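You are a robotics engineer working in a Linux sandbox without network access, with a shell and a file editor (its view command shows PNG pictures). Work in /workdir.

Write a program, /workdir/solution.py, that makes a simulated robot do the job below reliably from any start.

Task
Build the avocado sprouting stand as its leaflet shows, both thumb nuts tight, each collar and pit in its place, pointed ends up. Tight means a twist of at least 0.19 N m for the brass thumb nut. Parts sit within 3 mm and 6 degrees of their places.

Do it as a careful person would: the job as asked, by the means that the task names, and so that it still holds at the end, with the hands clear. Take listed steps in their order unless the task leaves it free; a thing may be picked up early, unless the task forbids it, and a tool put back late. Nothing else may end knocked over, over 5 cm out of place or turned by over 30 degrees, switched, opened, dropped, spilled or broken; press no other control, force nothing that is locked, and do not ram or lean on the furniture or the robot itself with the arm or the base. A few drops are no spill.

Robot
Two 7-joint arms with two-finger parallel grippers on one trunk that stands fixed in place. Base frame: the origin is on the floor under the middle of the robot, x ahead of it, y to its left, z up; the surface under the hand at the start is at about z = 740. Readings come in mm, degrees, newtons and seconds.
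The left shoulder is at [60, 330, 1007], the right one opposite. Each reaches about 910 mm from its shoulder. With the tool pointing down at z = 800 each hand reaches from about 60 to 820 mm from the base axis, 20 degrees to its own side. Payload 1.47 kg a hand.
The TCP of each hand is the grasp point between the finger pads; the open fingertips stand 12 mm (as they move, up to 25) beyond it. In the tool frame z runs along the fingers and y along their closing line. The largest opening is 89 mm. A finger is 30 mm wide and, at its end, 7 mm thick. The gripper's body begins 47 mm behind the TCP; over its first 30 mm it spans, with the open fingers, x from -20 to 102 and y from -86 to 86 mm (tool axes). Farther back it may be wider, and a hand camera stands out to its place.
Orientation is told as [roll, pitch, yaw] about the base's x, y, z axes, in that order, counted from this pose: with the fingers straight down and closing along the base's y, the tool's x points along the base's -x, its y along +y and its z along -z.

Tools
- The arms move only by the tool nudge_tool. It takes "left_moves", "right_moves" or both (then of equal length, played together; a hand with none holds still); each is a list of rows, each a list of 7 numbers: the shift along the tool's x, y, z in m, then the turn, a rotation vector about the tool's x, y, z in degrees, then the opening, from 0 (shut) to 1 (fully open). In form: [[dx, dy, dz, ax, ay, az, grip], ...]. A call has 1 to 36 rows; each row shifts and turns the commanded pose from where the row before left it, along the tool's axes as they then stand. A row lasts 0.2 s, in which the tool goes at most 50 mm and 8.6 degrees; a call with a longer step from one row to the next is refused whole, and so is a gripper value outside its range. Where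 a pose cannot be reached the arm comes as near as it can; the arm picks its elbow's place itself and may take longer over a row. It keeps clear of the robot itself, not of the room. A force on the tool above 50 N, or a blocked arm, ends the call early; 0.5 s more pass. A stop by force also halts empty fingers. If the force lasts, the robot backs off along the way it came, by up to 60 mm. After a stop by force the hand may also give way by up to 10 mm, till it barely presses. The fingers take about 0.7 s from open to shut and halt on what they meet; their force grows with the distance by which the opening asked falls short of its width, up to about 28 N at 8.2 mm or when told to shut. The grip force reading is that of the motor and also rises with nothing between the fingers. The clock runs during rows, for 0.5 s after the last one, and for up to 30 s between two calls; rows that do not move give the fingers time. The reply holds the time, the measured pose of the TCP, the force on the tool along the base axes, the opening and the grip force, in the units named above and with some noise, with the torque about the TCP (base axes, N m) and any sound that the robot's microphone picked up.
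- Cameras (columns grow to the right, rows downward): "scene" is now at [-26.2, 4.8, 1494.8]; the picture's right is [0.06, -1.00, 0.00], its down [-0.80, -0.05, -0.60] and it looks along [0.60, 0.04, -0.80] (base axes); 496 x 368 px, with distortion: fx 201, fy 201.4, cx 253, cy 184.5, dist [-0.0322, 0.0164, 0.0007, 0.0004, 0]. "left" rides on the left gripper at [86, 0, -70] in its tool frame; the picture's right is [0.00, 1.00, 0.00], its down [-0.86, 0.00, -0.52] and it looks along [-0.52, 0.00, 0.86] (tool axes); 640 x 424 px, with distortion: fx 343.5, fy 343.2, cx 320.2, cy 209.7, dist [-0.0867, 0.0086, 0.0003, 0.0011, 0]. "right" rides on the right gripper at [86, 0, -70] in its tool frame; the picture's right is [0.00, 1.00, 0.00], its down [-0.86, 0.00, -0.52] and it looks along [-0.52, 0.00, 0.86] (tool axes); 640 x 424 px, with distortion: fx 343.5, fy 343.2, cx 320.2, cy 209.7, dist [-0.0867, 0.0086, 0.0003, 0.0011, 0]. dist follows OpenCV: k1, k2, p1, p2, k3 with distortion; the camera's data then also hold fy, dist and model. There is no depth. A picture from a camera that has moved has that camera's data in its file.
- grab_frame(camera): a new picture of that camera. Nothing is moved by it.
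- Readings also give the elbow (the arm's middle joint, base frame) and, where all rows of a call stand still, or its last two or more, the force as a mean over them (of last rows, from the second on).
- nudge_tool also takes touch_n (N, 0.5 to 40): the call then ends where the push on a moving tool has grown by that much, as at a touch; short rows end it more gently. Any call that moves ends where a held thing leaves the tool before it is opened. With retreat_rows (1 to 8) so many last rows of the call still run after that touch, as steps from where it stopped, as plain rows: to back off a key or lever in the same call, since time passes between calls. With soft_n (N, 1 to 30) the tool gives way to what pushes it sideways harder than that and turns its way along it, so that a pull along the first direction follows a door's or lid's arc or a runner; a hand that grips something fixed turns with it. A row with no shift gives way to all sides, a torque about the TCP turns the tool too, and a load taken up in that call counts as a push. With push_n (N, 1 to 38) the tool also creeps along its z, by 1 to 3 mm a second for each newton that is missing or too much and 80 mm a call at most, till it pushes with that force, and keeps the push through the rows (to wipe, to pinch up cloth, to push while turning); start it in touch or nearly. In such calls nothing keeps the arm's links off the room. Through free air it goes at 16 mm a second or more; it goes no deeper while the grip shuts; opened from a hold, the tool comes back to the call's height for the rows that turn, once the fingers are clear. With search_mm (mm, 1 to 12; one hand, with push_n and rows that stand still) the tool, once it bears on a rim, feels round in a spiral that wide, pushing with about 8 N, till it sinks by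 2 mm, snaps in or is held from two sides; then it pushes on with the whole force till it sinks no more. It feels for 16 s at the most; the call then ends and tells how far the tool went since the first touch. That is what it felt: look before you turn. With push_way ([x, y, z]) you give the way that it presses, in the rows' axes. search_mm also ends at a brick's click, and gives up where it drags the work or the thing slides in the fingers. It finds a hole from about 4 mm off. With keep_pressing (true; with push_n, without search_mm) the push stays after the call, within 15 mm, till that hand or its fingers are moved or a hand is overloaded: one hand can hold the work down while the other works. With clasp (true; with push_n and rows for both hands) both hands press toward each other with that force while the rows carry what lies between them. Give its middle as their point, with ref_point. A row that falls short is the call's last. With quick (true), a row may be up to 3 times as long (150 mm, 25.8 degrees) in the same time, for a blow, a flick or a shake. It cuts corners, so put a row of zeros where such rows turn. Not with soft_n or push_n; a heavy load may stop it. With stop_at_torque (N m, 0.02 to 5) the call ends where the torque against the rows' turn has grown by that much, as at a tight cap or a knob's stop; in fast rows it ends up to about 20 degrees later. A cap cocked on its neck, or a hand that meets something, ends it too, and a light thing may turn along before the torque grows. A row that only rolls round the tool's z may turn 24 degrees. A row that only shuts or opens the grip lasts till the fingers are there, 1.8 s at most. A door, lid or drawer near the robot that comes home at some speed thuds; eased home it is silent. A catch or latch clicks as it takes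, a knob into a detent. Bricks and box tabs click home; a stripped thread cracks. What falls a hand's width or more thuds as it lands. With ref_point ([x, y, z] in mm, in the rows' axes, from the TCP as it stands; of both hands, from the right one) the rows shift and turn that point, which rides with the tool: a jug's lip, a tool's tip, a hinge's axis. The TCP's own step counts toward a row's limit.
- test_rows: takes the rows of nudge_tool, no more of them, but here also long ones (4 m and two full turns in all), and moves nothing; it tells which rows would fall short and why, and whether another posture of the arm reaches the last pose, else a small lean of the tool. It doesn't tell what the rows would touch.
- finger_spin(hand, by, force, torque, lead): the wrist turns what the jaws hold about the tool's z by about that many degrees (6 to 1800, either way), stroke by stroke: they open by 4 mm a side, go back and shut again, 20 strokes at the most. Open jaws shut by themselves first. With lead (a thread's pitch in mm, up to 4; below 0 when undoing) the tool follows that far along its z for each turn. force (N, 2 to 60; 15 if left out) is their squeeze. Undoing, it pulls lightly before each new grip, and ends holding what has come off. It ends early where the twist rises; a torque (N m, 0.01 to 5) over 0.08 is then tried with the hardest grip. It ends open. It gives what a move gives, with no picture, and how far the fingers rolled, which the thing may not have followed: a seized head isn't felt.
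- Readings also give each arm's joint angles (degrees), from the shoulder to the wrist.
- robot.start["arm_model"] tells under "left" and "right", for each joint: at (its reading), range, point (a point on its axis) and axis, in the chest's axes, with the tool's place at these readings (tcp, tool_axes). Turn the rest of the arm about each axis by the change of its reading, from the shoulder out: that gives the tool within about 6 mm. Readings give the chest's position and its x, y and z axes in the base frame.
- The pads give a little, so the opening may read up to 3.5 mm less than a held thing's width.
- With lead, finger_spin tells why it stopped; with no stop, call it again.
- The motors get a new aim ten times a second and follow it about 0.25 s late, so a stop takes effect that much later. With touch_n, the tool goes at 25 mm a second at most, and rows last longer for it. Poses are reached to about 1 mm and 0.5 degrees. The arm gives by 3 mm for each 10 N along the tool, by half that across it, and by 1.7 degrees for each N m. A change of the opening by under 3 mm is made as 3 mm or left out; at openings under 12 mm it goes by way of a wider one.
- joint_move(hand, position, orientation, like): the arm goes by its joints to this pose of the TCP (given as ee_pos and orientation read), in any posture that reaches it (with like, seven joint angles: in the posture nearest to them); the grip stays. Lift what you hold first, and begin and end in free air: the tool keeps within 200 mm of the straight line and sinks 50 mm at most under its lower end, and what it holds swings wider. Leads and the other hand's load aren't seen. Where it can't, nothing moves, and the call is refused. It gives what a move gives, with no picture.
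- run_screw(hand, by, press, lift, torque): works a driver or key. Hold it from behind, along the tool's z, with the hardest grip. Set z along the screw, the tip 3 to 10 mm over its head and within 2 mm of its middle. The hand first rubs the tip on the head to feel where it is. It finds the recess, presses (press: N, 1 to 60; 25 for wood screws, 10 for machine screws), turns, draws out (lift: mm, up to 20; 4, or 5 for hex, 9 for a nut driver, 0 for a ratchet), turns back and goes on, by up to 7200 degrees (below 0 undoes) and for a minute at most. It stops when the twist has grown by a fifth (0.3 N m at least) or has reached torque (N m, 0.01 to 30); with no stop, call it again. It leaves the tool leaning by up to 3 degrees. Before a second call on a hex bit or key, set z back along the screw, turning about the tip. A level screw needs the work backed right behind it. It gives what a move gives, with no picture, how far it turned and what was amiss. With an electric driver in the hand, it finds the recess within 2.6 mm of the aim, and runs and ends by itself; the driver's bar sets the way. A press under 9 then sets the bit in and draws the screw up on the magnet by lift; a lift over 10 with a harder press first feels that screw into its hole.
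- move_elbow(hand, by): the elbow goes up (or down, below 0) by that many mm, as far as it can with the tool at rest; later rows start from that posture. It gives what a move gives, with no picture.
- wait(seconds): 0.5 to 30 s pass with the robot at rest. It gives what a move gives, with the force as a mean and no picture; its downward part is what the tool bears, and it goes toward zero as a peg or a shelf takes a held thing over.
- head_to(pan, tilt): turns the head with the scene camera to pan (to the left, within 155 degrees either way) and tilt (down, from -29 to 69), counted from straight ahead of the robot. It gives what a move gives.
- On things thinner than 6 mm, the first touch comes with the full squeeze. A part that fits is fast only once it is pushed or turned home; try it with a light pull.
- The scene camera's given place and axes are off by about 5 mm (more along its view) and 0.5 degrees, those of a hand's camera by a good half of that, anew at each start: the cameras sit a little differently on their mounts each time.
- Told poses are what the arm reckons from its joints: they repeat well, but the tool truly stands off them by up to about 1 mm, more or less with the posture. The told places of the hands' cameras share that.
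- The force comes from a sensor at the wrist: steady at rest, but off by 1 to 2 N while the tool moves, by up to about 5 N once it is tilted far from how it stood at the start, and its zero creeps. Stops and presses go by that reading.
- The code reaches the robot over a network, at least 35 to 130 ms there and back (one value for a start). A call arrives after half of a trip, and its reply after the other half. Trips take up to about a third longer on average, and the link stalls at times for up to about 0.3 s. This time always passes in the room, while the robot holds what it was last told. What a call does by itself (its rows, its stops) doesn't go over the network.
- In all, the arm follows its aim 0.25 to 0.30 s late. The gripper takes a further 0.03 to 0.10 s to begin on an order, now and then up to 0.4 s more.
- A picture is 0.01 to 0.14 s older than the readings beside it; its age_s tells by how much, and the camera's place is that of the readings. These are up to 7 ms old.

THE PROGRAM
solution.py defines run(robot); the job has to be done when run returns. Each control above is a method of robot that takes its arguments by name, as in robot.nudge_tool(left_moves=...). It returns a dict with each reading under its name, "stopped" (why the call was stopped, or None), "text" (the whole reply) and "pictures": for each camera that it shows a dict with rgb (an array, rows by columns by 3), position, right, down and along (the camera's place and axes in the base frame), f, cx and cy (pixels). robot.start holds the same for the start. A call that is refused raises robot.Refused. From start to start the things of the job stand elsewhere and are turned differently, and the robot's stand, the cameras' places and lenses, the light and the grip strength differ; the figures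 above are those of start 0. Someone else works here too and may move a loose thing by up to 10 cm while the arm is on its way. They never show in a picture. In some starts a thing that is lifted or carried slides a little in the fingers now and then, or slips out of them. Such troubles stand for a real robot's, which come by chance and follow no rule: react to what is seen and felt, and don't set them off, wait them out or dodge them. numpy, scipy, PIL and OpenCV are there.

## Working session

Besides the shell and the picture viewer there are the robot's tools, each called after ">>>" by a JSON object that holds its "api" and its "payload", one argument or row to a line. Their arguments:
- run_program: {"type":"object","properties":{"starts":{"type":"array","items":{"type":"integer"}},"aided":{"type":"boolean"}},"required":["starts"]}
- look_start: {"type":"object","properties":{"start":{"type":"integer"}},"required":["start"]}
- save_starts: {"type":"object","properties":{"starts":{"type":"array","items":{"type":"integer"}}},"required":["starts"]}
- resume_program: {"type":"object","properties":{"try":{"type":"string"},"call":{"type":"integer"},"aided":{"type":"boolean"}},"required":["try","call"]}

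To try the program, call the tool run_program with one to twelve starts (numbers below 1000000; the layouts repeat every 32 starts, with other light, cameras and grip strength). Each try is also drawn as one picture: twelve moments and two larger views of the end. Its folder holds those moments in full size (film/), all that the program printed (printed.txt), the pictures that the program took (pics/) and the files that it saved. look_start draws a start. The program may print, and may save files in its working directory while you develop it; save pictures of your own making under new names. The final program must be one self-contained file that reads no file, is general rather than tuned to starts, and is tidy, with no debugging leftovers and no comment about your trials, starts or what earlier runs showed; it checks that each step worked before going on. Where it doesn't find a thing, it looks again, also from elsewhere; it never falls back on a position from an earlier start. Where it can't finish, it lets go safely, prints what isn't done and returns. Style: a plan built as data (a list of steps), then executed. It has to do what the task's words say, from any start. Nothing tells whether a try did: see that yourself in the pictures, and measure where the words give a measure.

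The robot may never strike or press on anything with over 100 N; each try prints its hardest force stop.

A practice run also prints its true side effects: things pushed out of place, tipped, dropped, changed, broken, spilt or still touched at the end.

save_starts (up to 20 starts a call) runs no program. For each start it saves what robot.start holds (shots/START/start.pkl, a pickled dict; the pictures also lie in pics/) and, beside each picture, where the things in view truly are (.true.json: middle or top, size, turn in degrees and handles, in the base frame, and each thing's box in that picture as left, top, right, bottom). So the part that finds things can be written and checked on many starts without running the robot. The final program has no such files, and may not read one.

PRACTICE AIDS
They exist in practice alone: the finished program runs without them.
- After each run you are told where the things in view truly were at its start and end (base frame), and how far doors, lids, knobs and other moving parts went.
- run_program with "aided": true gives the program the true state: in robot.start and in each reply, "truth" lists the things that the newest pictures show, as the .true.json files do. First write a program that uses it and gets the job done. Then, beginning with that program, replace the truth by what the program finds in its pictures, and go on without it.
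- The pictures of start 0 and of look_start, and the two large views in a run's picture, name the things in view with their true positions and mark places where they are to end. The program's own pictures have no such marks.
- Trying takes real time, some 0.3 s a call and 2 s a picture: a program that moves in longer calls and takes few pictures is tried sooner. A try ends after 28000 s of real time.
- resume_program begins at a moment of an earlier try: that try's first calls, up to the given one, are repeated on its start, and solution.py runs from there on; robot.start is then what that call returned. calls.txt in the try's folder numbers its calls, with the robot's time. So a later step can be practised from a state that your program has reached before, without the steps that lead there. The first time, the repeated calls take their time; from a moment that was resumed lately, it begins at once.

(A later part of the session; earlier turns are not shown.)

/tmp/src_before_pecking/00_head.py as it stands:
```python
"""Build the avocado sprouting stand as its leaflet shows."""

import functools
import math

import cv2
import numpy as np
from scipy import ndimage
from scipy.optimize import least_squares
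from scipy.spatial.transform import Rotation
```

```bash
cd /workdir; cat src/00_head.py src/05_sizes.py src/10_geometry.py src/30_models.py
```

```text
"""Build the avocado sprouting stand as its leaflet shows."""

import contextlib
import functools
import itertools
import math

import cv2
import numpy as np
from scipy import ndimage
from scipy.optimize import least_squares
from scipy.spatial.transform import Rotation
# ---------------------------------------------------------------- sizes (mm)
# Each part's frame stands at the middle of its foot, with z along its height.

TABLE = 740.0
BASE_HEIGHT = 22.0
POST_X = 130.0
VASE_X = 78.0
STAKE_SPOT = (39.0, 21.0)
TENON = 15.0
POST_SHOULDER = 73.0
POST_HEIGHT = 92.0
RAIL_THICKNESS = 9.0
RAIL_Z = BASE_HEIGHT - TENON + POST_SHOULDER
RAIL_TOP = RAIL_Z + RAIL_THICKNESS
VASE_Z = 16.0
VASE_HEIGHT = 100.0
BORE = 23.75
SPIGOT = 8.0
COLLAR_HEIGHT = 18.0
COLLAR_Z = VASE_Z + VASE_HEIGHT - SPIGOT
PIT_Z = COLLAR_Z + 4.5
PIT_BELLY = 17.0
PIT_PROFILE = ((-0.4, 3), (0.7, 6.6), (2.9, 10.5), (6, 13.8), (10, 16.3), (14, 17.4), (17, 17.6), (21, 17.2), (26, 15.7),
               (31, 13.1), (36, 9.4), (40, 5.3), (42.7, 1.5))
STAKE_Z = 6.0
STAKE_LENGTH = 200.0
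NUT_TORQUE = 0.25
THREAD = 6.0
PIT_DROP = 0.8
RIM_ROOM = 1.2
TURNING_ROOM = 10.0
SHOVE = 40.0
HOLDER_FLOOR = 5.0
RACK_SEATS = {"bare": (-10.0, 0.0, 48.0), "sprouted": (50.0, 0.0, 48.0), "stake": (86.0, 0.0, 12.0)}

FULL_OPENING = 88.8
ARM_SPAN = 648.9
WRIST_BACK = 246.8
WRIST_ASIDE = 76.0
CAMERA_SEAT = np.array([86.0, 0.0, -70.0])
# ---------------------------------------------------------------- geometry

TOOL_DOWN = np.diag([-1.0, 1.0, -1.0])
UP = np.array([0.0, 0.0, 1.0])


class Trouble(Exception):
    """A step did not work out."""


MISHAPS = (Trouble, ValueError, ArithmeticError, cv2.error)


def unit(v):
    return v / np.maximum(np.linalg.norm(v, axis=-1, keepdims=True), 1e-9)


def wrap(angle, period=360.0):
    return (angle + period / 2) % period - period / 2


def heading(v):
    return math.degrees(math.atan2(v[1], v[0]))


def compass(yaw):
    return np.array([math.cos(math.radians(yaw)), math.sin(math.radians(yaw)), 0.0])


def angle_between(a, b):
    return math.degrees(math.acos(np.clip(unit(a) @ unit(b), -1.0, 1.0)))


def rotation(vector):
    """The rotation matrix of a rotation vector in degrees."""
    return cv2.Rodrigues(np.radians(np.array(vector, float)))[0]


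def rotation_vector(matrix):
    return Rotation.from_matrix(matrix).as_rotvec(degrees=True)


def swing(a, b):
    """The smallest rotation that takes direction a to direction b."""
    axis = np.cross(a, b)
    return rotation(unit(axis) * math.degrees(math.atan2(np.linalg.norm(axis), np.dot(a, b))))


def frame(position=(0, 0, 0), turn=None):
    pose = np.eye(4)
    pose[:3, 3] = position
    if turn is not None:
        pose[:3, :3] = turn
    return pose


def flat(x, y, z, yaw=0.0):
    return frame((x, y, z), rotation((0, 0, yaw)))


def offset(six):
    """A pose from a shift (mm) and a rotation vector (degrees)."""
    return frame(six[:3], rotation(six[3:]))


def as_six(pose):
    return np.r_[pose[:3, 3], rotation_vector(pose[:3, :3])]


def inverse(pose):
    return frame(-pose[:3, :3].T @ pose[:3, 3], pose[:3, :3].T)


def moved(pose, points):
    return np.asarray(points, float) @ pose[:3, :3].T + pose[:3, 3]


def shifted(pose, by):
    return frame(pose[:3, 3] + by, pose[:3, :3])


def gap(a, b):
    """The level distance between two poses."""
    return float(np.linalg.norm(a[:2, 3] - b[:2, 3]))


def tilt(pose):
    return angle_between(pose[:3, 2], UP)


def tool_turn(yaw, pitch=0.0, roll=0.0):
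    """A tool orientation. A positive pitch lifts the camera's side and aims the fingers that way."""
    return rotation((0, 0, yaw)) @ rotation((roll, pitch, 0)) @ TOOL_DOWN


def tool_angles(turn):
    """The yaw, pitch and roll that tool_turn takes."""
    yaw = heading((swing(turn[:, 2], -UP) @ turn @ TOOL_DOWN)[:, 0])
    roll, pitch, _ = rotation_vector(rotation((0, 0, -yaw)) @ turn @ TOOL_DOWN)
    return np.array([yaw, pitch, roll])


def ring(radius, z, centre=(0.0, 0.0), count=32):
    a = np.arange(count) * 2 * np.pi / count
    return np.c_[centre[0] + radius * np.cos(a), centre[1] + radius * np.sin(a), np.full(count, float(z))]


def rectangle(half_x, half_y, z, centre=(0.0, 0.0)):
    return np.array([[centre[0] + i * half_x, centre[1] + j * half_y, z]
                     for i, j in ((1, -1), (1, 1), (-1, 1), (-1, -1))], float)


def lattice(xs, ys, zs, spacing=1e9):
    """Points over the surface of a box; by default its corners."""
    axes = [np.linspace(lo, hi, max(2, int(math.ceil(abs(hi - lo) / spacing)) + 1)) for lo, hi in (xs, ys, zs)]
    points = np.stack(np.meshgrid(*axes, indexing="ij"), -1)
    outer = np.ones(points.shape[:3], bool)
    outer[1:-1, 1:-1, 1:-1] = False
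    return points[outer]
# ---------------------------------------------------------------- shapes


def finger_reach(opening):
    """How far the fingertips stand beyond the TCP; they swing forward on their links as they close."""
    return math.sqrt(55.0 ** 2 - (opening / 2 - 8.9) ** 2) - 30.0


def finger_pieces(opening, spacing=1e9):
    """The fingers as convex pieces in the tool's frame."""
    tip, inner = finger_reach(opening) - 1.5, opening / 2
    pieces = [lattice((-15, 15), (inner, inner + 7), (tip - 38, tip), spacing),
              lattice((-12, 12), (inner + 7, inner + 13), (tip - 40, tip - 10), spacing),
              lattice((-15, 15), (inner + 3, inner + 20), (tip - 54, tip - 35), spacing),
              lattice((-10, 10), (inner + 16, inner + 34), (tip - 66, tip - 44), 2 * spacing),
              lattice((-9, 9), (inner + 30, inner + 46), (tip - 84, tip - 56), 2 * spacing)]
    return pieces + [p * (1, -1, 1) for p in pieces]


GRIPPER_BODY = np.vstack([lattice((-21, 28), (-52, 52), (-80, -47), 14), lattice((-38, 38), (-52, 52), (-160, -80), 25),
                          lattice((-58, -33), (-20, 20), (-120, -82), 14), lattice((74, 110), (-16, 16), (-100, -62), 14),
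                          lattice((38, 74), (-6, 6), (-122, -92), 16)]
                         + [ring(46, z, count=12) for z in (-180, -210, -240, -270)])


@functools.lru_cache(maxsize=None)
def gripper_cloud(opening):
    return np.vstack(finger_pieces(opening, 8) + [GRIPPER_BODY])


def drum(radius, low, high, centre=(0.0, 0.0)):
    return np.vstack([ring(radius, low, centre), ring(radius, high, centre)])


def block(half_x, half_y, low, high, centre=(0.0, 0.0)):
    return np.vstack([rectangle(half_x, half_y, low, centre), rectangle(half_x, half_y, high, centre)])


class Solid:
    """An upright cylinder (one half size) or box (two) that the grippers keep clear of."""

    def __init__(self, halves, low, high, seat=np.eye(4)):
        self.halves = np.atleast_1d(np.array(halves, float))
        self.half_height = (high - low) / 2
        self.seat = seat @ frame((0, 0, (low + high) / 2))
        self.corners = moved(self.seat, block(self.halves[0], self.halves[-1], -self.half_height, self.half_height))

    def distance(self, points, pose):
        return float(self.distances(points, pose).min())

    def distances(self, points, pose):
        """How far each point is from this solid; below zero if inside."""
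        q = np.abs(moved(inverse(pose @ self.seat), points))
        sides = np.linalg.norm(q[:, :2], axis=1, keepdims=True) if len(self.halves) == 1 else q[:, :2]
        beyond = np.c_[sides - self.halves, q[:, 2] - self.half_height]
        return np.linalg.norm(np.maximum(beyond, 0), axis=1) + np.minimum(beyond.max(1), 0)

    def cloud(self, spacing=14):
        h = self.half_height
        if len(self.halves) == 2:
            return moved(self.seat, lattice(*[(-half, half) for half in self.halves], (-h, h), spacing))
        rings = [ring(self.halves[0], z, count=4 + int(self.halves[0] / 2)) for z in np.linspace(-h, h, 2 + int(h / 8))]
        return moved(self.seat, np.vstack(rings))


FOREARM = Solid((150, 78), -48, 48, frame((100, 0, 0)))


def creases(half_x, half_y, low, high):
    """The twelve edges of a box."""
    foot, top = rectangle(half_x, half_y, low), rectangle(half_x, half_y, high)
    return [loop_edges(foot, "any", 3.0), loop_edges(top, "any", 3.0)] + [
        loop_edges(np.array(ends), "any", 6.0) for ends in zip(foot, top)]


def circle(radius, z, centre=(0.0, 0.0)):
    return loop_edges(ring(radius, z, centre, 72 if radius > 8 else 24), "any", 5.0)


class Kind:
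    """What a sort of thing looks like and how it is held.

    pieces: its convex pieces, each with the colour layer that shows it (or None).
    solids: the room that it takes up. foliage: the room that its leaves may take up.
    slices: (height, half sizes) of level cuts through it, to find it by.
    lines: its creases and rims.
    rims: outlines of dark holes in its upper face. bores: (radius, from, to, centre) of holes to see through.
    width: its width between the pads. low: the height on it that the fingers reach down to.
    sides: in how many turns about its axis it is the same (0 if round). seen: the least merit of a fit that shows it.
    """

    def __init__(self, pieces, solids, slices=(), lines=(), rims=(), bores=(), width=0.0, low=0.0, sides=0, spacing=1.5,
                 layer=None, foliage=(), seen=0.9):
        self.pieces, self.slices, self.lines, self.rims, self.bores = pieces, slices, lines, rims, bores
        self.solids = [*solids, *foliage]
        self.width, self.low, self.sides, self.spacing, self.seen = width, low, sides, spacing, seen
        self.layer = layer or pieces[0][1]
        self.height = max(points[:, 2].max() for points, _ in pieces)
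        self.core, self.cloud = (np.vstack([solid.cloud() for solid in group]) for group in (solids, self.solids))
        self.middle = PIT_BELLY if self.layer == "pit" else (pieces[0][0][:, 2].min() + pieces[0][0][:, 2].max()) / 2

    @property
    def stands(self):
        """Whether it stands safely on the bare table."""
        return self.layer != "pit" and self.height < 3 * self.width

    def rest(self, posture):
        """Its pose on a level, with its middle over the origin: upright, on its side and pointing along x, or upside down."""
        return frame(((0, 0, 0), (-self.middle, 0, self.width / 2), (0, 0, self.height))[posture], rotation((0, 90 * posture, 0)))

    def reversed(self, pose):
        """The pose with the thing turned end for end in the same room."""
        return pose @ frame((0, 0, 2 * self.middle), rotation((0, 180, 0)))

    def shape(self, pose):
        return [moved(pose, points) for points, _ in self.pieces]

    def outline(self, picture, pose):
        edges = outline_edges(picture, pose, self.pieces, self.spacing)
        eye = moved(inverse(pose), picture.eye)
        for corners in self.rims:
            if eye[2] > corners[0, 2] + 15:
                edges.append(loop_edges(corners, "dark", 1.0, 1.5 if len(corners) == 4 else 0.0))
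        for radius, low, high, centre in self.bores:
            bore = loop_edges(ring(radius, high, centre, 48), self.layer, 4.0, inward=False)
            wall_in_view = np.sum((bore.points[:, :2] - centre) * (eye - bore.points)[:, :2], 1) < 0
            bore.points[wall_in_view, 2] = low
            through = bore.points + (eye - bore.points) * ((low + high - 2 * bore.points[:, 2:]) / (eye[2] - bore.points[:, 2:]))
            edges.append(bore.where(np.linalg.norm(through[:, :2] - centre, axis=1) < radius))
        return edges

    def all_edges(self, picture, pose):
        """Its outline, with the creases and rims that it does not hide itself."""
        edges, eye = self.outline(picture, pose), moved(inverse(pose), picture.eye)
        for line in self.lines:
            sight = line.points + np.geomspace(2, 120, 16)[:, None, None] * unit(eye - line.points)
            depths = np.min([solid.distances(sight.reshape(-1, 3), np.eye(4)) for solid in self.solids], 0)
            edges.append(line.where((depths.reshape(sight.shape[:2]) > -0.5).all(0) | (self.layer == "glass")))
        return edges


def collar_kind(colour):
    return Kind([(drum(28, SPIGOT, COLLAR_HEIGHT), colour), (drum(19.5, 0, SPIGOT), None)],
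                [Solid(28, SPIGOT, COLLAR_HEIGHT), Solid(19.5, 0, SPIGOT)], [(15, 27)],
                [circle(28, COLLAR_HEIGHT), circle(28, SPIGOT), circle(22, COLLAR_HEIGHT), circle(19.5, 0), circle(11, 0)],
                width=56, low=3.5)


def pit_kind(root, stem, leaves):
    """Root and shoot grow crooked, so only their nearer halves count as its outline."""
    pieces = [(np.vstack([ring(radius, z, count=24) for z, radius in PIT_PROFILE]), "pit")]
    solids = [Solid(12, 0, 6), Solid(17.5, 6, 27), Solid(12, 27, 43)]
    if stem:
        pieces += [(drum(2, -root / 2, 0), "root"), (drum(1.8, 43, 43 + stem / 2), "stem"),
                   (drum(2, -root, -root / 2), None), (drum(1.8, 43 + stem / 2, 43 + stem), None)]
        solids += [Solid(4, -root, 0), Solid(4, 43, 43 + stem)]
    if leaves:
        pieces.append((drum(leaves / 2, 43 + stem, 58 + stem), None))
    return Kind(pieces, solids, [(PIT_BELLY, 16)], width=35, foliage=[Solid(leaves, 43 + stem, 63 + stem)] if leaves else [])


def board_kind(half_x, half_y, height, layer="pine", circles=(), **more):
    return Kind([(block(half_x, half_y, 0, height), layer)], [Solid((half_x, half_y), 0, height)], [(height, (half_x, half_y))],
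                creases(half_x, half_y, 0, height) + [circle(radius, height, centre) for radius, centre in circles],
                **{"sides": 2, "spacing": 3.0, **more})


VASE_HOLES = [(BORE, (x, 0)) for x in (-VASE_X, 0, VASE_X)]
LEAFLET_FACE = frame((0, -10, 0), rotation((-28, 0, 0)))
LEAFLET = Kind([(moved(LEAFLET_FACE, block(210, 0.5, 0, 297)), "paper")],
               [Solid((210, 4), 0, 297, LEAFLET_FACE), Solid((140, 70), 0, 100, frame((0, 115, 0)))],
               [(0, (210, 10))], sides=1, spacing=6.0)
REST = board_kind(141, 39, 6)
REST.solids += [Solid((5, 39), 6, 17.5, frame((x, 0, 0))) for x in (-110, 110)]
HOLDER = board_kind(48, 20, 20, width=40, low=8)
RACK = board_kind(100, 25.5, 52, width=51, low=40)
BASE = board_kind(147, 42, BASE_HEIGHT, "walnut", VASE_HOLES, width=84, low=3, sides=1,
                  rims=[rectangle(7.25, 7.25, BASE_HEIGHT, (x, 0)) for x in (-POST_X, POST_X)]
                  + [ring(3.5, BASE_HEIGHT, STAKE_SPOT, 16)])
RAIL = board_kind(145, 30, RAIL_THICKNESS, "walnut", VASE_HOLES + [(3.5, at) for at in (STAKE_SPOT, (-POST_X, 0), (POST_X, 0))],
                  width=60, low=1.5, sides=1, bores=[(radius, 0, RAIL_THICKNESS, centre) for radius, centre in VASE_HOLES])
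STAND = Kind([*BASE.pieces, (block(145, 30, RAIL_Z, RAIL_TOP), "walnut")], [*BASE.solids, Solid((145, 30), RAIL_Z, RAIL_TOP)],
             BASE.slices, BASE.lines + [Edges(line.points + RAIL_Z * UP, line.tangents, "any") for line in RAIL.lines[:-2]],
             bores=[(radius, RAIL_Z, RAIL_TOP, centre) for radius, centre in VASE_HOLES],
             width=62, low=RAIL_Z - 3, sides=1, spacing=3.0)
STAND_ROOM = Solid((147, 36), 0, RAIL_TOP)
POST = Kind([(block(9.8, 9.8, TENON, POST_SHOULDER), "dark"), (block(6.8, 6.8, 1, TENON), "any"),
             (drum(3, POST_SHOULDER, POST_HEIGHT), "any")],
            [Solid((7, 7), 0, TENON), Solid((10, 10), TENON, POST_SHOULDER), Solid(3, POST_SHOULDER, POST_HEIGHT)],
            [(30, 10), (50, 10), (68, 10)], creases(9.8, 9.8, TENON, POST_SHOULDER), width=20, low=48, sides=4, layer="walnut")
NUT = Kind([(np.vstack([drum(12, 3.8, 14.6), ring(11, 16)]), "brass"), (drum(7.3, 0, 4), None)], [Solid(12, 3.8, 16), Solid(7.3, 0, 4)],
           [(12, 12)], [circle(11, 16), circle(3.5, 0)], width=24, low=3.5)
VASE = Kind([(drum(23, 0, VASE_HEIGHT), "glass")], [Solid(23, 0, VASE_HEIGHT)], [(5, 22), (50, 22), (97, 22)],
            [circle(23, VASE_HEIGHT)], width=46, low=78, spacing=2.5)
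STAKE = Kind([(drum(3, 0, STAKE_LENGTH), "bamboo")], [Solid(3, 0, STAKE_LENGTH)], [], [circle(3, 0), circle(3, STAKE_LENGTH)],
             width=6, low=176, spacing=2.5, seen=1.15)
COLLARS = {colour: collar_kind(colour) for colour in ("white", "teal", "yellow")}
PITS = {"bare": pit_kind(0, 0, 0), "sprouted": pit_kind(26, 24, 0), "leafy": pit_kind(39, 58, 23)}
STOCK = {POST: 2, RAIL: 1, NUT: 2, VASE: 3, STAKE: 1, **dict.fromkeys([*COLLARS.values(), *PITS.values()], 1)}
```

```bash
cd /workdir; cat src/40_finding.py
```

```text
# ---------------------------------------------------------------- finding things

BOARD_YAWS = np.arange(0, 180, 4)
CLEARLY = 1.65


def second(pair):
    return pair[1]


def best_of(fits, least):
    """A list with the best pose, if its merit is enough."""
    return [pose for pose, merit in sorted(fits, key=second)[-1:] if merit > least]


class Views:
    """A set of pictures, laid out over a stretch of the table to find things in."""

    CELL = 3.0

    def __init__(self, pictures, xs=(250, 1010), ys=(-600, 660), screens=()):
        self.pictures, self.screens = pictures, screens
        self.masks = [picture.clear.copy() for picture in pictures]
        self.spots = np.stack(np.meshgrid(np.arange(*xs, self.CELL), np.arange(*ys, self.CELL), indexing="ij"), -1)
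        self.allowed = np.ones(self.spots.shape[:2], bool)

    def table_top(self):
        """The corners of the table's top, which is the widest grey stretch in view."""
        total, weight = self.level("table", TABLE)
        labels, _ = ndimage.label(ndimage.binary_opening(total > 0.6 * weight + 0.1, iterations=4))
        widest = labels == np.bincount(labels[labels > 0], minlength=2).argmax()
        if widest.sum() < 1000:
            raise Trouble("the table's top is not in view")
        return cv2.convexHull(self.spots[widest].astype(np.float32))[:, 0]

    def clutter(self):
        """The spots on the table where something stands that has not been hidden as known."""
        total, weight = self.level("table", TABLE)
        return self.spots[ndimage.binary_opening(self.allowed & (weight > 0.9) & (total < 0.3 * weight), iterations=5)]

    def keep_within(self, corners, margin):
        along = unit(np.roll(corners, -1, 0) - corners)
        apart = self.spots[:, :, None] - corners
        self.allowed &= (along[:, 0] * apart[..., 1] - along[:, 1] * apart[..., 0]).min(2) > margin

    def keep_off(self, pose, xs, ys):
        x, y, _ = moved(inverse(pose), np.dstack([self.spots, np.full(self.spots.shape[:2], TABLE)])).transpose(2, 0, 1)
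        self.allowed &= (x < xs[0]) | (x > xs[1]) | (y < ys[0]) | (y > ys[1])

    def hide(self, pieces):
        """Leave out what these pieces cover."""
        for picture, mask in zip(self.pictures, self.masks):
            mask[picture.cover(pieces, 2)] = 0

    def level(self, layer, z):
        """A layer's mean over the pictures as if all lay at height z, and where it is seen at all."""
        points = np.dstack([self.spots, np.full(self.spots.shape[:2], z)])
        total, count = np.zeros((2,) + points.shape[:2], np.float32)
        for picture, mask in zip(self.pictures, self.masks):
            pixels = picture.pixels(points)
            seen = picture.sample(mask, pixels)
            total += seen * picture.sample(picture.layer(layer), pixels)
            count += seen
        weight = np.minimum(count, 2)
        return total / np.maximum(count, 1e-3) * weight, weight

    def fill(self, level, halves, yaw, band):
        """At each spot the layer's mean within a disc or rectangle there, or else in a band around it."""
        halves = np.atleast_1d(halves)
        steps = np.arange(-int(np.linalg.norm(halves + 10) / self.CELL), int(np.linalg.norm(halves + 10) / self.CELL) + 1)
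        q = np.abs(np.dstack(np.meshgrid(steps, steps, indexing="ij")) * self.CELL @ rotation((0, 0, yaw))[:2, :2])
        beyond = np.linalg.norm(q, axis=2) - halves[0] if len(halves) == 1 else (q - halves).max(2)
        kernel = ((beyond > 3) & (beyond < 10) if band else beyond < -2).astype(np.float32)
        total, weight = (cv2.filter2D(part, -1, kernel / kernel.sum(), borderType=cv2.BORDER_CONSTANT) for part in level)
        return (total + 0.1 * band) / (weight + 0.2)

    def guesses(self, layer, slices, foot, count, yaws=(0,)):
        """The likeliest places of a thing with these level cuts that rests at this height, each as (score, pose)."""
        levels = [self.level(layer, foot + z) for z, _ in slices]
        scores = np.array([np.min([self.fill(level, halves, yaw, False) for level, (_, halves) in zip(levels, slices)], 0)
                           - self.fill(levels[-1], slices[-1][1], yaw, True) for yaw in yaws])
        best, turn = scores.max(0) * self.allowed, scores.argmax(0)
        found = []
        while len(found) < count and best.max() > 0.15:
            at = np.unravel_index(best.argmax(), best.shape)
            found.append((float(best[at]), flat(*self.spots[at], foot, yaws[turn[at]])))
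            best[np.linalg.norm(self.spots - self.spots[at], axis=2) < max(1.6 * np.min(slices[0][1]), 0.5 * np.max(slices[0][1]))] = 0
        return found

    def mean(self, layer, points):
        """A layer's mean at each point over the pictures that show it."""
        pixels = [picture.pixels(points) for picture in self.pictures]
        seen = np.array([p.sample(mask, at) for p, mask, at in zip(self.pictures, self.masks, pixels)])
        values = np.array([p.sample(p.layer(layer), at) for p, at in zip(self.pictures, pixels)])
        return (seen * values).sum(0) / (seen.sum(0) + 0.2)

    def unscreened(self, edge_sets, picture, pose):
        """A thing's edges, but for those that other things screen from the camera."""
        points = moved(pose, np.vstack([edges.points for edges in edge_sets]))
        sight = (points + np.arange(8, 260, 5.0)[:, None, None] * unit(picture.eye - points)).reshape(-1, 3)
        x, y, z = np.ascontiguousarray(sight.T)
        free = np.ones(len(sight), bool)
        for thing in self.screens:
            for solid, (low, high) in zip(thing.kind.solids, thing.bounds()):
                near = (x > low[0] - 2) & (x < high[0] + 2) & (y > low[1] - 2) & (y < high[1] + 2) & (z < high[2] + 2)
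                if near.any():
                    free[near] &= solid.distances(sight[near], thing.pose) > 2
        free = free.reshape(-1, max(len(points), 1)).all(0)[:len(points)]
        ends = np.cumsum([len(edges.points) for edges in edge_sets])
        return [edges.where(keep) for edges, keep in zip(edge_sets, np.split(free, ends))]

    def fitting(self, kind, edges_of, pose, spread):
        """A fit of a thing near a pose, in the nearest pictures that show it; spread is in the robot's axes."""
        middle = moved(pose, (0, 0, kind.middle))

        def place(x):
            trial = frame(middle) @ offset(x) @ frame(-middle) @ pose
            return trial if kind.sides else frame(trial[:3, 3], swing(pose[:3, 2], trial[:3, 2]) @ pose[:3, :3])

        showing = [i for i, p in enumerate(self.pictures) if p.sample(p.clear, p.pixels(moved(pose, kind.cloud))).mean() > 0.1]
        showing = sorted(showing or [0], key=lambda i: np.linalg.norm(self.pictures[i].eye - middle))[:5]
        return Fit([self.pictures[i] for i in showing], lambda picture, at: self.unscreened(edges_of(picture, at), picture, at),
                   place, spread, [self.masks[i] for i in showing])

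    def fit(self, kind, pose, spread=(10, 10, 0.3, 0.01, 0.01, 10), reaches=(8, 4, 2)):
        """Fit a thing's outline near a pose. Gives the pose and the share of edges that agree."""
        fit = self.fitting(kind, kind.outline, pose, spread).follow(reaches)
        return fit.pose, fit.agreement

    def measure(self, kind, pose, spread):
        """Like fit, but finely, by all of the thing's edges."""
        fit = self.fitting(kind, kind.all_edges, pose, spread).pin_down()
        return fit.pose, fit.agreement

    def study(self, kind, pose, spread):
        """First fit, then measure. Gives the pose and its merit, which is high if the thing is there."""
        rough, by_colour = self.fit(kind, pose, spread, (12, 6, 3, 2))
        pose, by_edges = self.measure(kind, rough if by_colour > 0.3 else pose, np.minimum(spread, 1.5))
        return pose, by_edges + (by_colour if by_colour > 0.12 else 0.0)

    def as_supposed(self, kind, pose):
        """Study a thing with its height and lean as supposed, unless it clearly looks otherwise."""
        tight, free = (self.study(kind, pose, spread) for spread in ((3, 3, 0.02, 0.02, 0.02, 4), (5, 5, 6, 8, 8, 8)))
        return free if free[1] > tight[1] + 0.1 else tight

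    def find(self, kind, foot=TABLE, count=1, yaws=(0,), least=0.24, **fitting):
        """The poses of up to so many upright things of a kind, as far as their outlines bear them out."""
        fits = []
        for score, guess in self.guesses(kind.layer, kind.slices, foot, count + 3, yaws):
            turns = (0, 30, 60) if kind.sides == 4 else (0,)
            pose, agreement = max((self.fit(kind, guess @ flat(0, 0, 0, yaw), **fitting) for yaw in turns), key=second)
            fits.append((pose, score * math.sqrt(agreement)))
        found = []
        for pose, merit in sorted(fits, key=second, reverse=True):
            if merit > least and all(gap(pose, other) > kind.width - 4 for other in found):
                found.append(pose)
        return found[:count]

    def facing(self, kind, pose):
        """A board's pose, turned end for end if its stake hole lies on the other side."""

        def contrast(trial):
            hole, around = (self.mean("dark", moved(trial, ring(radius, kind.height, STAKE_SPOT, 12))) for radius in (2, 6.5))
            return np.abs(hole - np.median(around)).mean()

        return max((pose, pose @ flat(0, 0, 0, 180)), key=contrast)

    def find_leaflet(self):
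        return self.find(LEAFLET, yaws=np.arange(-110, -69, 2), spread=(30, 30, 0.3, 0.01, 0.01, 10), reaches=(24, 12, 6, 3), least=0.1)

    def leaflets_beside(self, pose):
        """The leaflets of other kits that stand in a row with this one, as far as their near edges show."""
        found, along = [], np.arange(260.0, 800.0, 5)
        for side in (-1, 1):
            points = np.stack(np.meshgrid(side * along, [0.0], np.arange(20.0, 100.0, 10), indexing="ij"), -1)[:, 0]
            paper = ndimage.minimum_filter1d(self.mean("paper", moved(pose @ LEAFLET_FACE, points)).mean(1), 9)
            if paper.max() > 0.4:
                found.append(pose @ frame((side * (along[np.argmax(paper > 0.4)] - 30 + 210), 0, 0)))
        return found

    def find_base(self):
        return [self.facing(BASE, pose) for pose in self.find(BASE, yaws=BOARD_YAWS, spread=(10, 10, 1, 0.01, 0.01, 10))]

    def find_rail(self):
        """The rail may lie aslant on other things."""
        fits = [self.fit(RAIL, guess @ frame(turn=rotation((roll, 0, 0))), (10, 10, 10, 10, 10, 10), (12, 6, 3, 2))
                for _, guess in self.guesses(RAIL.layer, RAIL.slices, TABLE + 10, 2, BOARD_YAWS) for roll in (0, -20, 20)]
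        return [self.facing(RAIL, pose) for pose in best_of(fits, 0.4)]

    def find_rack(self):
        """The rack is told by the pits and the stake that stand in it."""
        pits = self.find(PITS["bare"], TABLE + RACK_SEATS["bare"][2], 3)
        guesses = [flat(*pit[:2, 3], TABLE, heading(other[:3, 3] - pit[:3, 3])) @ frame((-RACK_SEATS["bare"][0], 0, 0))
                   for pit in pits for other in pits if 50 < gap(pit, other) < 70]
        fits = [self.fit(RACK, guess) for guess in guesses]
        for _, guess in () if best_of(fits, 0.3) else self.guesses(RACK.layer, RACK.slices, TABLE, 3, BOARD_YAWS):
            pose, agreement = self.fit(RACK, guess, reaches=(16, 8, 4, 2))
            ways = pose, pose @ flat(0, 0, 0, 180)
            fits.append((max(ways, key=lambda way: self.fit(STAKE, way @ frame(RACK_SEATS["stake"]))[1]), agreement))
        return best_of(fits, 0.3)

    def lying_poses(self, kind, foot=TABLE):
        """Where a part may be lying on its side, each as (pose, merit); a pit's shoot and root tell which way it points."""
        pit = kind.layer == "pit"
        halves = 16 if pit else (np.ptp(kind.pieces[0][0][:, 2]) / 2, max(kind.width / 2, 4.5))
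        fits = []
        for score, guess in self.guesses(kind.layer, [(kind.width / 2, halves)], foot, 3, (0,) if pit else BOARD_YAWS):
            yaws = range(0, 360, 45) if pit else (0, 180)
            if len(kind.solids) > 3:
                belly = moved(guess, (0, 0, PIT_BELLY))
                root, stem = (np.linspace(*np.sort(solid.corners[[0, -1], 2]), 12)[2:, None] - PIT_BELLY for solid in kind.solids[3:5])
                yaws = [max(range(0, 360, 3), key=lambda yaw: 2 * self.mean("stem", belly + stem * compass(yaw)).sum()
                            + self.mean("root", belly + root * compass(yaw)).sum())]
            pose, agreement = max((self.fit(kind, guess @ flat(0, 0, 0, yaw) @ kind.rest(1), (10, 10, 3, 8, 8, 8)) for yaw in yaws), key=second)
            fits.append((pose, score * agreement))
        return fits

    def which_way(self, kind, pose):
        """How much better a part's ends look at this pose than they would if it were reversed."""
        ends = moved(pose, [ring(2, z, count=6) for z in (0, kind.height)])
        if kind is NUT:
            up = [(picture.eye - ends[0, 0]) @ pose[:3, 2] > 0 for picture in self.pictures]
            holes = [np.mean(p.sample(p.layer("black"), p.pixels(ends[int(top)]))) for p, top in zip(self.pictures, up)]
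            return float(np.mean([(0.3 - hole) * (1 if top else -1) for hole, top in zip(holes, up)]))
        return self.open_end(pose) if kind is VASE else 0.0

    def open_end(self, pose):
        """How much a vase's mouth looks paler and its foot as dark as its middle, where one sees through one wall and two."""
        votes, disc = [], np.vstack([ring(radius, 0, count=12) for radius in (4, 9, 14)])
        for picture, mask in zip(self.pictures, self.masks):
            for z, sign in ((0, 1), (VASE_HEIGHT, -1)):
                pixels = picture.pixels(moved(pose, [disc + z * UP, disc + VASE_HEIGHT / 2 * UP]))
                end, middle = np.median(picture.sample(picture.layer("tint"), pixels), axis=1)
                slant = abs(unit(picture.eye - moved(pose, z * UP)) @ pose[:3, 2])
                if 0.38 < slant < 0.88 and picture.sample(mask, pixels).min() > 0.5 and min(end, middle) > 0.055:
                    votes.append(sign * np.clip(end / middle - 0.85, -0.15, 0.15))
        return float(sum(votes))

    def resting_poses(self, kind, foot):
        """How a part may have come to rest on a level."""
        if kind is RAIL:
            return self.find_rail() if foot == TABLE else []
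        return best_of(self.lying_poses(kind, foot), 0.1) + (self.find(kind, foot, least=0.15) if kind.stands or kind is POST else [])

    def leaning_stake(self, base):
        """The stake as it may lean in the rail's hole with its tip on the base, as (pose, merit)."""
        depth = RAIL_TOP - RAIL_THICKNESS / 2 - BASE_HEIGHT
        hole = base @ frame((*STAKE_SPOT, BASE_HEIGHT + depth))
        poses = [hole @ flat(0, 0, 0, yaw) @ frame(turn=rotation((0, 10, 0))) @ frame((0, 0, -depth - 1)) for yaw in range(0, 360, 30)]
        return max((self.study(STAKE, pose, (1, 1, 0.3, 8, 8, 8)) for pose in poses), key=second)

    def tumbled(self, kind, pose):
        """The pose that fits a pit best if it is turned every way about its belly."""
        belly = frame(moved(pose, (0, 0, PIT_BELLY)))
        ways = [flat(0, 0, 0, yaw) @ frame(turn=rotation((0, lean, 0))) for lean in (30, 70, 110, 150) for yaw in range(0, 360, 60)]
        return max((self.fit(kind, belly @ way @ frame((0, 0, -PIT_BELLY)), (3, 3, 3, 12, 12, 12)) for way in ways), key=second)[0]

    def likeliest(self, kind, poses):
        """The pose near one of these, or near its reverse, that the pictures bear out best, with its merit."""
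        fits = [(np.eye(4), 0.0)]
        for pose in poses:
            ways = [pose] if kind is RAIL or tilt(pose) < 45 < kind.height else [pose, kind.reversed(pose)]
            if len(ways) == 2 and tilt(pose) < 45:
                ways[1] = shifted(ways[1], (kind.height - 2 * kind.middle) * UP)
            ways = [self.study(kind, way, (3, 3, 0.3, 0.3, 0.3, 4)) for way in ways]
            fits.append(self.as_supposed(kind, max(ways, key=lambda way: way[1] + self.which_way(kind, way[0]))[0]))
        pose, merit = max(fits, key=second)
        if kind.layer == "pit" and 0.6 < merit < CLEARLY:
            fits.append(self.as_supposed(kind, self.tumbled(kind, pose)))
        return max(fits, key=second)
```

```bash
cd /workdir; cat src/75_looking.py src/90_plan.py
```

```text
# ---------------------------------------------------------------- getting about and looking

SIDE_VIEWS = (-110, 110)


class Lookout:
    """Moves the hands over the table and keeps the scene up to date with their cameras."""

    def __init__(self, robot, places):
        self.link = Link(robot)
        self.hands = [Hand(self.link, "left", 1), Hand(self.link, "right", -1)]
        self.scene = Scene(places)
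        self.planner = Planner(self.scene, self.hands)
        self.stand_just_found = False
        self.shifts = itertools.cycle(((-40, 60), (40, -50), (0, 0), (-90, -40), (20, 110)))

    def lose(self, part, why):
        if part is self.scene.base:
            part.doubtful = True
        else:
            self.scene.forget(part)
        return Trouble(why)

    def check_grip(self, hand, stopped=None):
        if hand.part and (hand.opening < hand.asked + 2.5 or "left the tool" in (stopped or "")):
            part, hand.part, hand.way_out = hand.part, None, UP
            raise self.lose(part, "the part slipped out of the fingers")

    def travel(self, hand, goal):
        stopped = hand.play(self.planner.route(hand, goal))
        self.check_grip(hand, stopped)
        miss = as_six(inverse(goal) @ hand.pose)
        if stopped or np.linalg.norm(miss[:3]) > 6 or np.linalg.norm(miss[3:]) > 3:
            hand.strained = True
            raise Trouble(f"the {hand.name} hand did not get to its pose ({stopped or 'out of reach'})")

    def park(self, hand):
        if gap(hand.aim, hand.parking) > 20:
            self.travel(hand, hand.parking)

    def go(self, hand, goal):
        """Take a hand to a pose by a free way, with the other hand out of it."""
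        self.park(self.hands[hand is self.hands[0]])
        if hand.cramped() and not hand.part:
            hand.play(self.planner.route(hand, hand.rest))
            hand.reset()
        self.travel(hand, goal)

    def look_from(self, hand, tool):
        """A picture from this pose, or from as near as the arm and the things around allow."""
        hand.asked = FULL_OPENING
        tool = hand.within_reach(tool, 20)
        while min(self.scene.clearance(moved(tool, gripper_cloud(round(FULL_OPENING)))), self.scene.headroom(hand.forearm(tool))) < 18:
            tool = hand.within_reach(shifted(tool, 10 * UP), 20)
        self.go(hand, tool)
        return hand.picture()

    def look_around(self, hand, point, twists, pitch=0.0):
        """Pictures from several sides, with the fingers over a point."""
        ahead = heading(point - hand.shoulder) + 180
        twists = sorted(twists, reverse=hand.twist(hand.aim) > 0)
        return [self.look_from(hand, frame(point, tool_turn(ahead + twist, pitch))) for twist in twists]

    def nearer_hand(self, point):
        """The hand that is nearer to a point; one that is out of its parking place counts as a little nearer."""
        return min(self.hands, key=lambda hand: np.linalg.norm(point - hand.shoulder) - 40 * (gap(hand.aim, hand.parking) > 20))

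    def look_over(self, part):
        """Pictures of a part from above and from several sides."""
        cloud = moved(part.pose, part.kind.cloud)
        point = np.r_[cloud[:, :2].mean(0), cloud[:, 2].max() + 60]
        return self.look_around(self.nearer_hand(point), point, (-100, 0, 100))

    def look_aslant(self, pit):
        """Pictures of a seated pit from its sides, which show how it leans. The fingers stay above any leaves."""
        point = moved(pit.pose, (0, 0, PIT_BELLY)) + (135 if pit.kind is PITS["leafy"] else 50) * UP
        return self.look_around(self.nearer_hand(point), point, SIDE_VIEWS, -20)

    def overview(self, shift=(0, 0)):
        """Pictures straight down on the whole table."""
        turn = tool_turn(180, 31)
        return [self.look_from(hand, frame((x + shift[0], (y + shift[1]) * hand.side, 1150) - turn @ CAMERA_SEAT, turn))
                for hand in self.hands for x, y in ((450, 330), (740, 330), (690, 50), (450, 50))]

    def find_base(self):
        """Look over the table, from other places each time, till the stand's base shows. Gives its pose and the pictures."""
        for shift in ((0, 0), *itertools.islice(self.shifts, 3)):
            pictures = self.overview(shift)
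            for pose in self.scene.chart(pictures).find_base():
                return flat(*pose[:2, 3], TABLE, heading(pose[:, 0])), pictures
        raise Trouble("the stand's base is not in sight")

    def survey(self):
        """Find the stand's base, calibrate the cameras on it and find the parts."""
        for hand in self.hands:
            hand.set_opening(FULL_OPENING)
            hand.reset()
        base, pictures = self.find_base()
        around = [picture for hand in self.hands[::-1]
                  for picture in self.look_around(hand, np.r_[base[:2, 3], 985], (-135, -45, 45, 135))]
        base, agreement = calibrate(around + pictures[2:4] + pictures[6:8], [hand.mount for hand in self.hands], base)
        if agreement < 0.5:
            raise Trouble("the cameras' views of the base do not agree")
        for hand in self.hands:
            hand.aim = hand.pose
        for picture in pictures:
            picture.recalibrated()
        self.scene.base = self.scene.add(BASE, Views(pictures + around).facing(BASE, base))
        self.scene.take_stock(pictures + around)

    def look_for(self, kind):
        """Look over the table again if any part is missing, and go on from other places till one of this kind is found."""
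        mirages = []
        for part in list(self.scene.things):
            if part.doubtful and not part.lost and not self.examine(part):
                self.scene.forget(part)
        for _ in range(4):
            for part in self.scene.take_stock(self.overview(next(self.shifts)), mirages) if self.scene.incomplete() else ():
                if not self.examine(part):
                    self.scene.things.remove(part)
                    mirages.append(part)
            self.scene.shadows = [shadow for shadow in self.scene.shadows if self.scene.missing(shadow.kind)]
            if self.scene.loose(kind):
                return
        raise Trouble("the part is nowhere in sight")

    def examine(self, part):
        """Find out from close by how a part lies that may have fallen or rolled. Gives whether it is there."""
        for _ in range(2):
            before = part.pose
            pose, merit = self.scene.search(self.scene.views(self.look_over(part), part), part.kind, before)
            if merit < part.kind.seen:
                return False
            part.pose = pose
            if gap(pose, before) < 50:
                break
        part.doubtful = False
        return True

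    def look_at(self, hand, part):
        """Measure a loose part from where the hand is. Gives how far it is from where it was thought to be, or None if unseen."""
        kind, picture = self.scene.kind_of(part), hand.picture()
        leeway = 0.02 if kind is not RAIL and tilt(part.pose) < 2 else 1.5 if kind is RAIL or kind.layer == "pit" else 0.4
        pose, merit = self.scene.views([picture], part).study(kind, part.pose, (6, 6, leeway, leeway, leeway, 4))
        if merit < kind.seen:
            return None
        shift = float(np.linalg.norm(moved(pose, (0, 0, kind.middle)) - moved(part.pose, (0, 0, kind.middle))))
        if shift > 5 or not picture.flat:
            self.scene.carry(part, pose)
        return shift

    def measure_stand(self, pictures):
        """Take a new measure of the stand. Gives whether the pictures show it near where it was."""
        base = self.scene.base
        pose, agreement = self.scene.views(pictures, base).measure(self.scene.kind_of(base), base.pose, (2, 2, 0.01, 0.01, 0.01, 0.8))
        if agreement > 0.5 and (gap(pose, base.pose) > 5 or not pictures[0].flat):
            self.scene.carry(base, pose)
        return agreement > 0.5

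    def find_stand(self):
        """Look for the stand after it has been shifted."""
        base = self.scene.base
        if not self.measure_stand(self.look_over(base)):
            pose, _ = self.find_base()
            self.scene.carry(base, max((pose, pose @ flat(0, 0, 0, 180)), key=lambda trial: trial[:3, 0] @ base.pose[:3, 0]))
            if not self.measure_stand(self.look_over(base)):
                raise Trouble("the stand is not in sight")
        base.doubtful, self.stand_just_found = False, True

    def measure_collar(self, pit_place, pictures):
        """The seat that a pit's collar offers, as the pictures show it."""
        collar = min((thing for thing in self.scene.things if thing.kind in COLLARS.values()),
                     key=lambda thing: gap(thing.pose, self.scene.base.pose @ pit_place))
        upright = flat(*collar.pose[:2, 3], TABLE + COLLAR_Z)
        pose, agreement = self.scene.views(pictures, collar).measure(collar.kind, upright, (1.5, 1.5, 0.02, 0.02, 0.02, 1))
        if agreement > 0.4:
            depth = unit(pictures[0].pose[:3, 2] * (1, 1, 0)) * pictures[0].flat
            collar.pose = shifted(pose, depth * (depth @ (upright - pose)[:3, 3]))
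        return frame((*collar.pose[:2, 3], TABLE + PIT_Z), self.scene.base.pose[:3, :3])

    def sits_right(self, part, pictures, lean):
        """Whether the pictures show a built-in part in its place. Its pose is noted if they show it at all."""
        self.measure_stand(pictures)
        views, middle = self.scene.views(pictures, part), (0, 0, part.kind.middle)
        goal = self.measure_collar(part.goal, pictures) if part.kind.layer == "pit" else self.scene.base.pose @ part.goal
        supposed = frame(goal[:3, 3], swing(part.pose[:3, 2], UP) @ part.pose[:3, :3])
        if part.kind.layer == "pit":
            pose, merit = views.study(part.kind, supposed, (1, 1, 1, 8, 8, 8))
        else:
            pose, merit = views.as_supposed(part.kind, supposed)
        if merit < part.kind.seen:
            return False
        part.pose = pose
        return np.linalg.norm(moved(pose, middle) - moved(goal, middle)) < 3 and tilt(pose) < lean

    def confirm(self, part, lean, hand=None):
        """Make sure that a part sits in its place, at first from where a hand is; if it doesn't, it counts as loose again."""
        pit = part.kind.layer == "pit"
        if hand and not pit and self.sits_right(part, [hand.picture()], lean):
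            return
        if self.sits_right(part, self.look_aslant(part) if pit else self.look_over(part), lean):
            return
        part.goal, part.doubtful = None, not pit or gap(part.pose, self.scene.base.pose @ part.goal) > 3 or tilt(part.pose) < lean
        raise Trouble("the part does not sit right")
# ---------------------------------------------------------------- the plan


class Place:
    """Where a part belongs, in the base's frame.

    depth: how far it goes down from where it can first meet a rim. push: the force that ends its way down.
    slack: how near to its seat it has to get. thread: how much further it is screwed. lean: how aslant it may look there.
    """

    def __init__(self, kind, spot, depth=0.0, push=0.0, slack=2.5, thread=0.0, lean=5.5):
        self.kind, self.goal, self.depth, self.push = kind, frame(spot), depth, push
        self.slack, self.thread, self.lean = slack, thread, lean


ENDS = {"NEW": -POST_X, "IN LEAF": POST_X}
LABELS = {"NEW": -VASE_X, "SPROUTED": 0.0, "IN LEAF": VASE_X}
PIT_PLACES = {f"the {name} pit": Place(kind, (x, 0, PIT_Z), lean=4.3) for (name, kind), x in zip(PITS.items(), LABELS.values())}
PARTS = {
    **{f"the post at the {end} end": Place(POST, (x, 0, BASE_HEIGHT - TENON), TENON, 10) for end, x in ENDS.items()},
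    "the rail": Place(RAIL, (0, 0, RAIL_Z), POST_HEIGHT - POST_SHOULDER, 3),
    **{f"the thumb nut at the {end} end": Place(NUT, (x, 0, RAIL_TOP), 5, 4, thread=THREAD, lean=12) for end, x in ENDS.items()},
    **{f"the vase at {label}": Place(VASE, (x, 0, VASE_Z), RAIL_TOP - VASE_Z, 5) for label, x in LABELS.items()},
    **{f"the {name} collar": Place(kind, (x, 0, COLLAR_Z), SPIGOT + 2, 5) for (name, kind), x in zip(COLLARS.items(), LABELS.values())},
    **PIT_PLACES,
    "the stake": Place(STAKE, (*STAKE_SPOT, STAKE_Z), RAIL_TOP - STAKE_Z, 3, slack=4),
}

PLAN = [
    ("finding the base and the parts", Builder.survey, ()),
    ("making room around the base", Builder.make_room, ()),
    *[(name, Builder.build_in, (place,)) for name, place in PARTS.items()],
    ("the last check", Builder.check_all, (list(PIT_PLACES.values()),)),
]


def run(robot):
    builder = Builder(robot, list(PARTS.values()))
    pending = list(PLAN)
    try:
        while pending:
            _, action, arguments = pending[0]
            action(builder, *arguments)
            pending.pop(0)
        print("The stand is built.")
    except MISHAPS as trouble:
        print(f"Stopped because {trouble}. Not done: {', '.join(name for name, _, _ in pending)}.")
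    finally:
        with contextlib.suppress(*MISHAPS):
            builder.clear_off()
```

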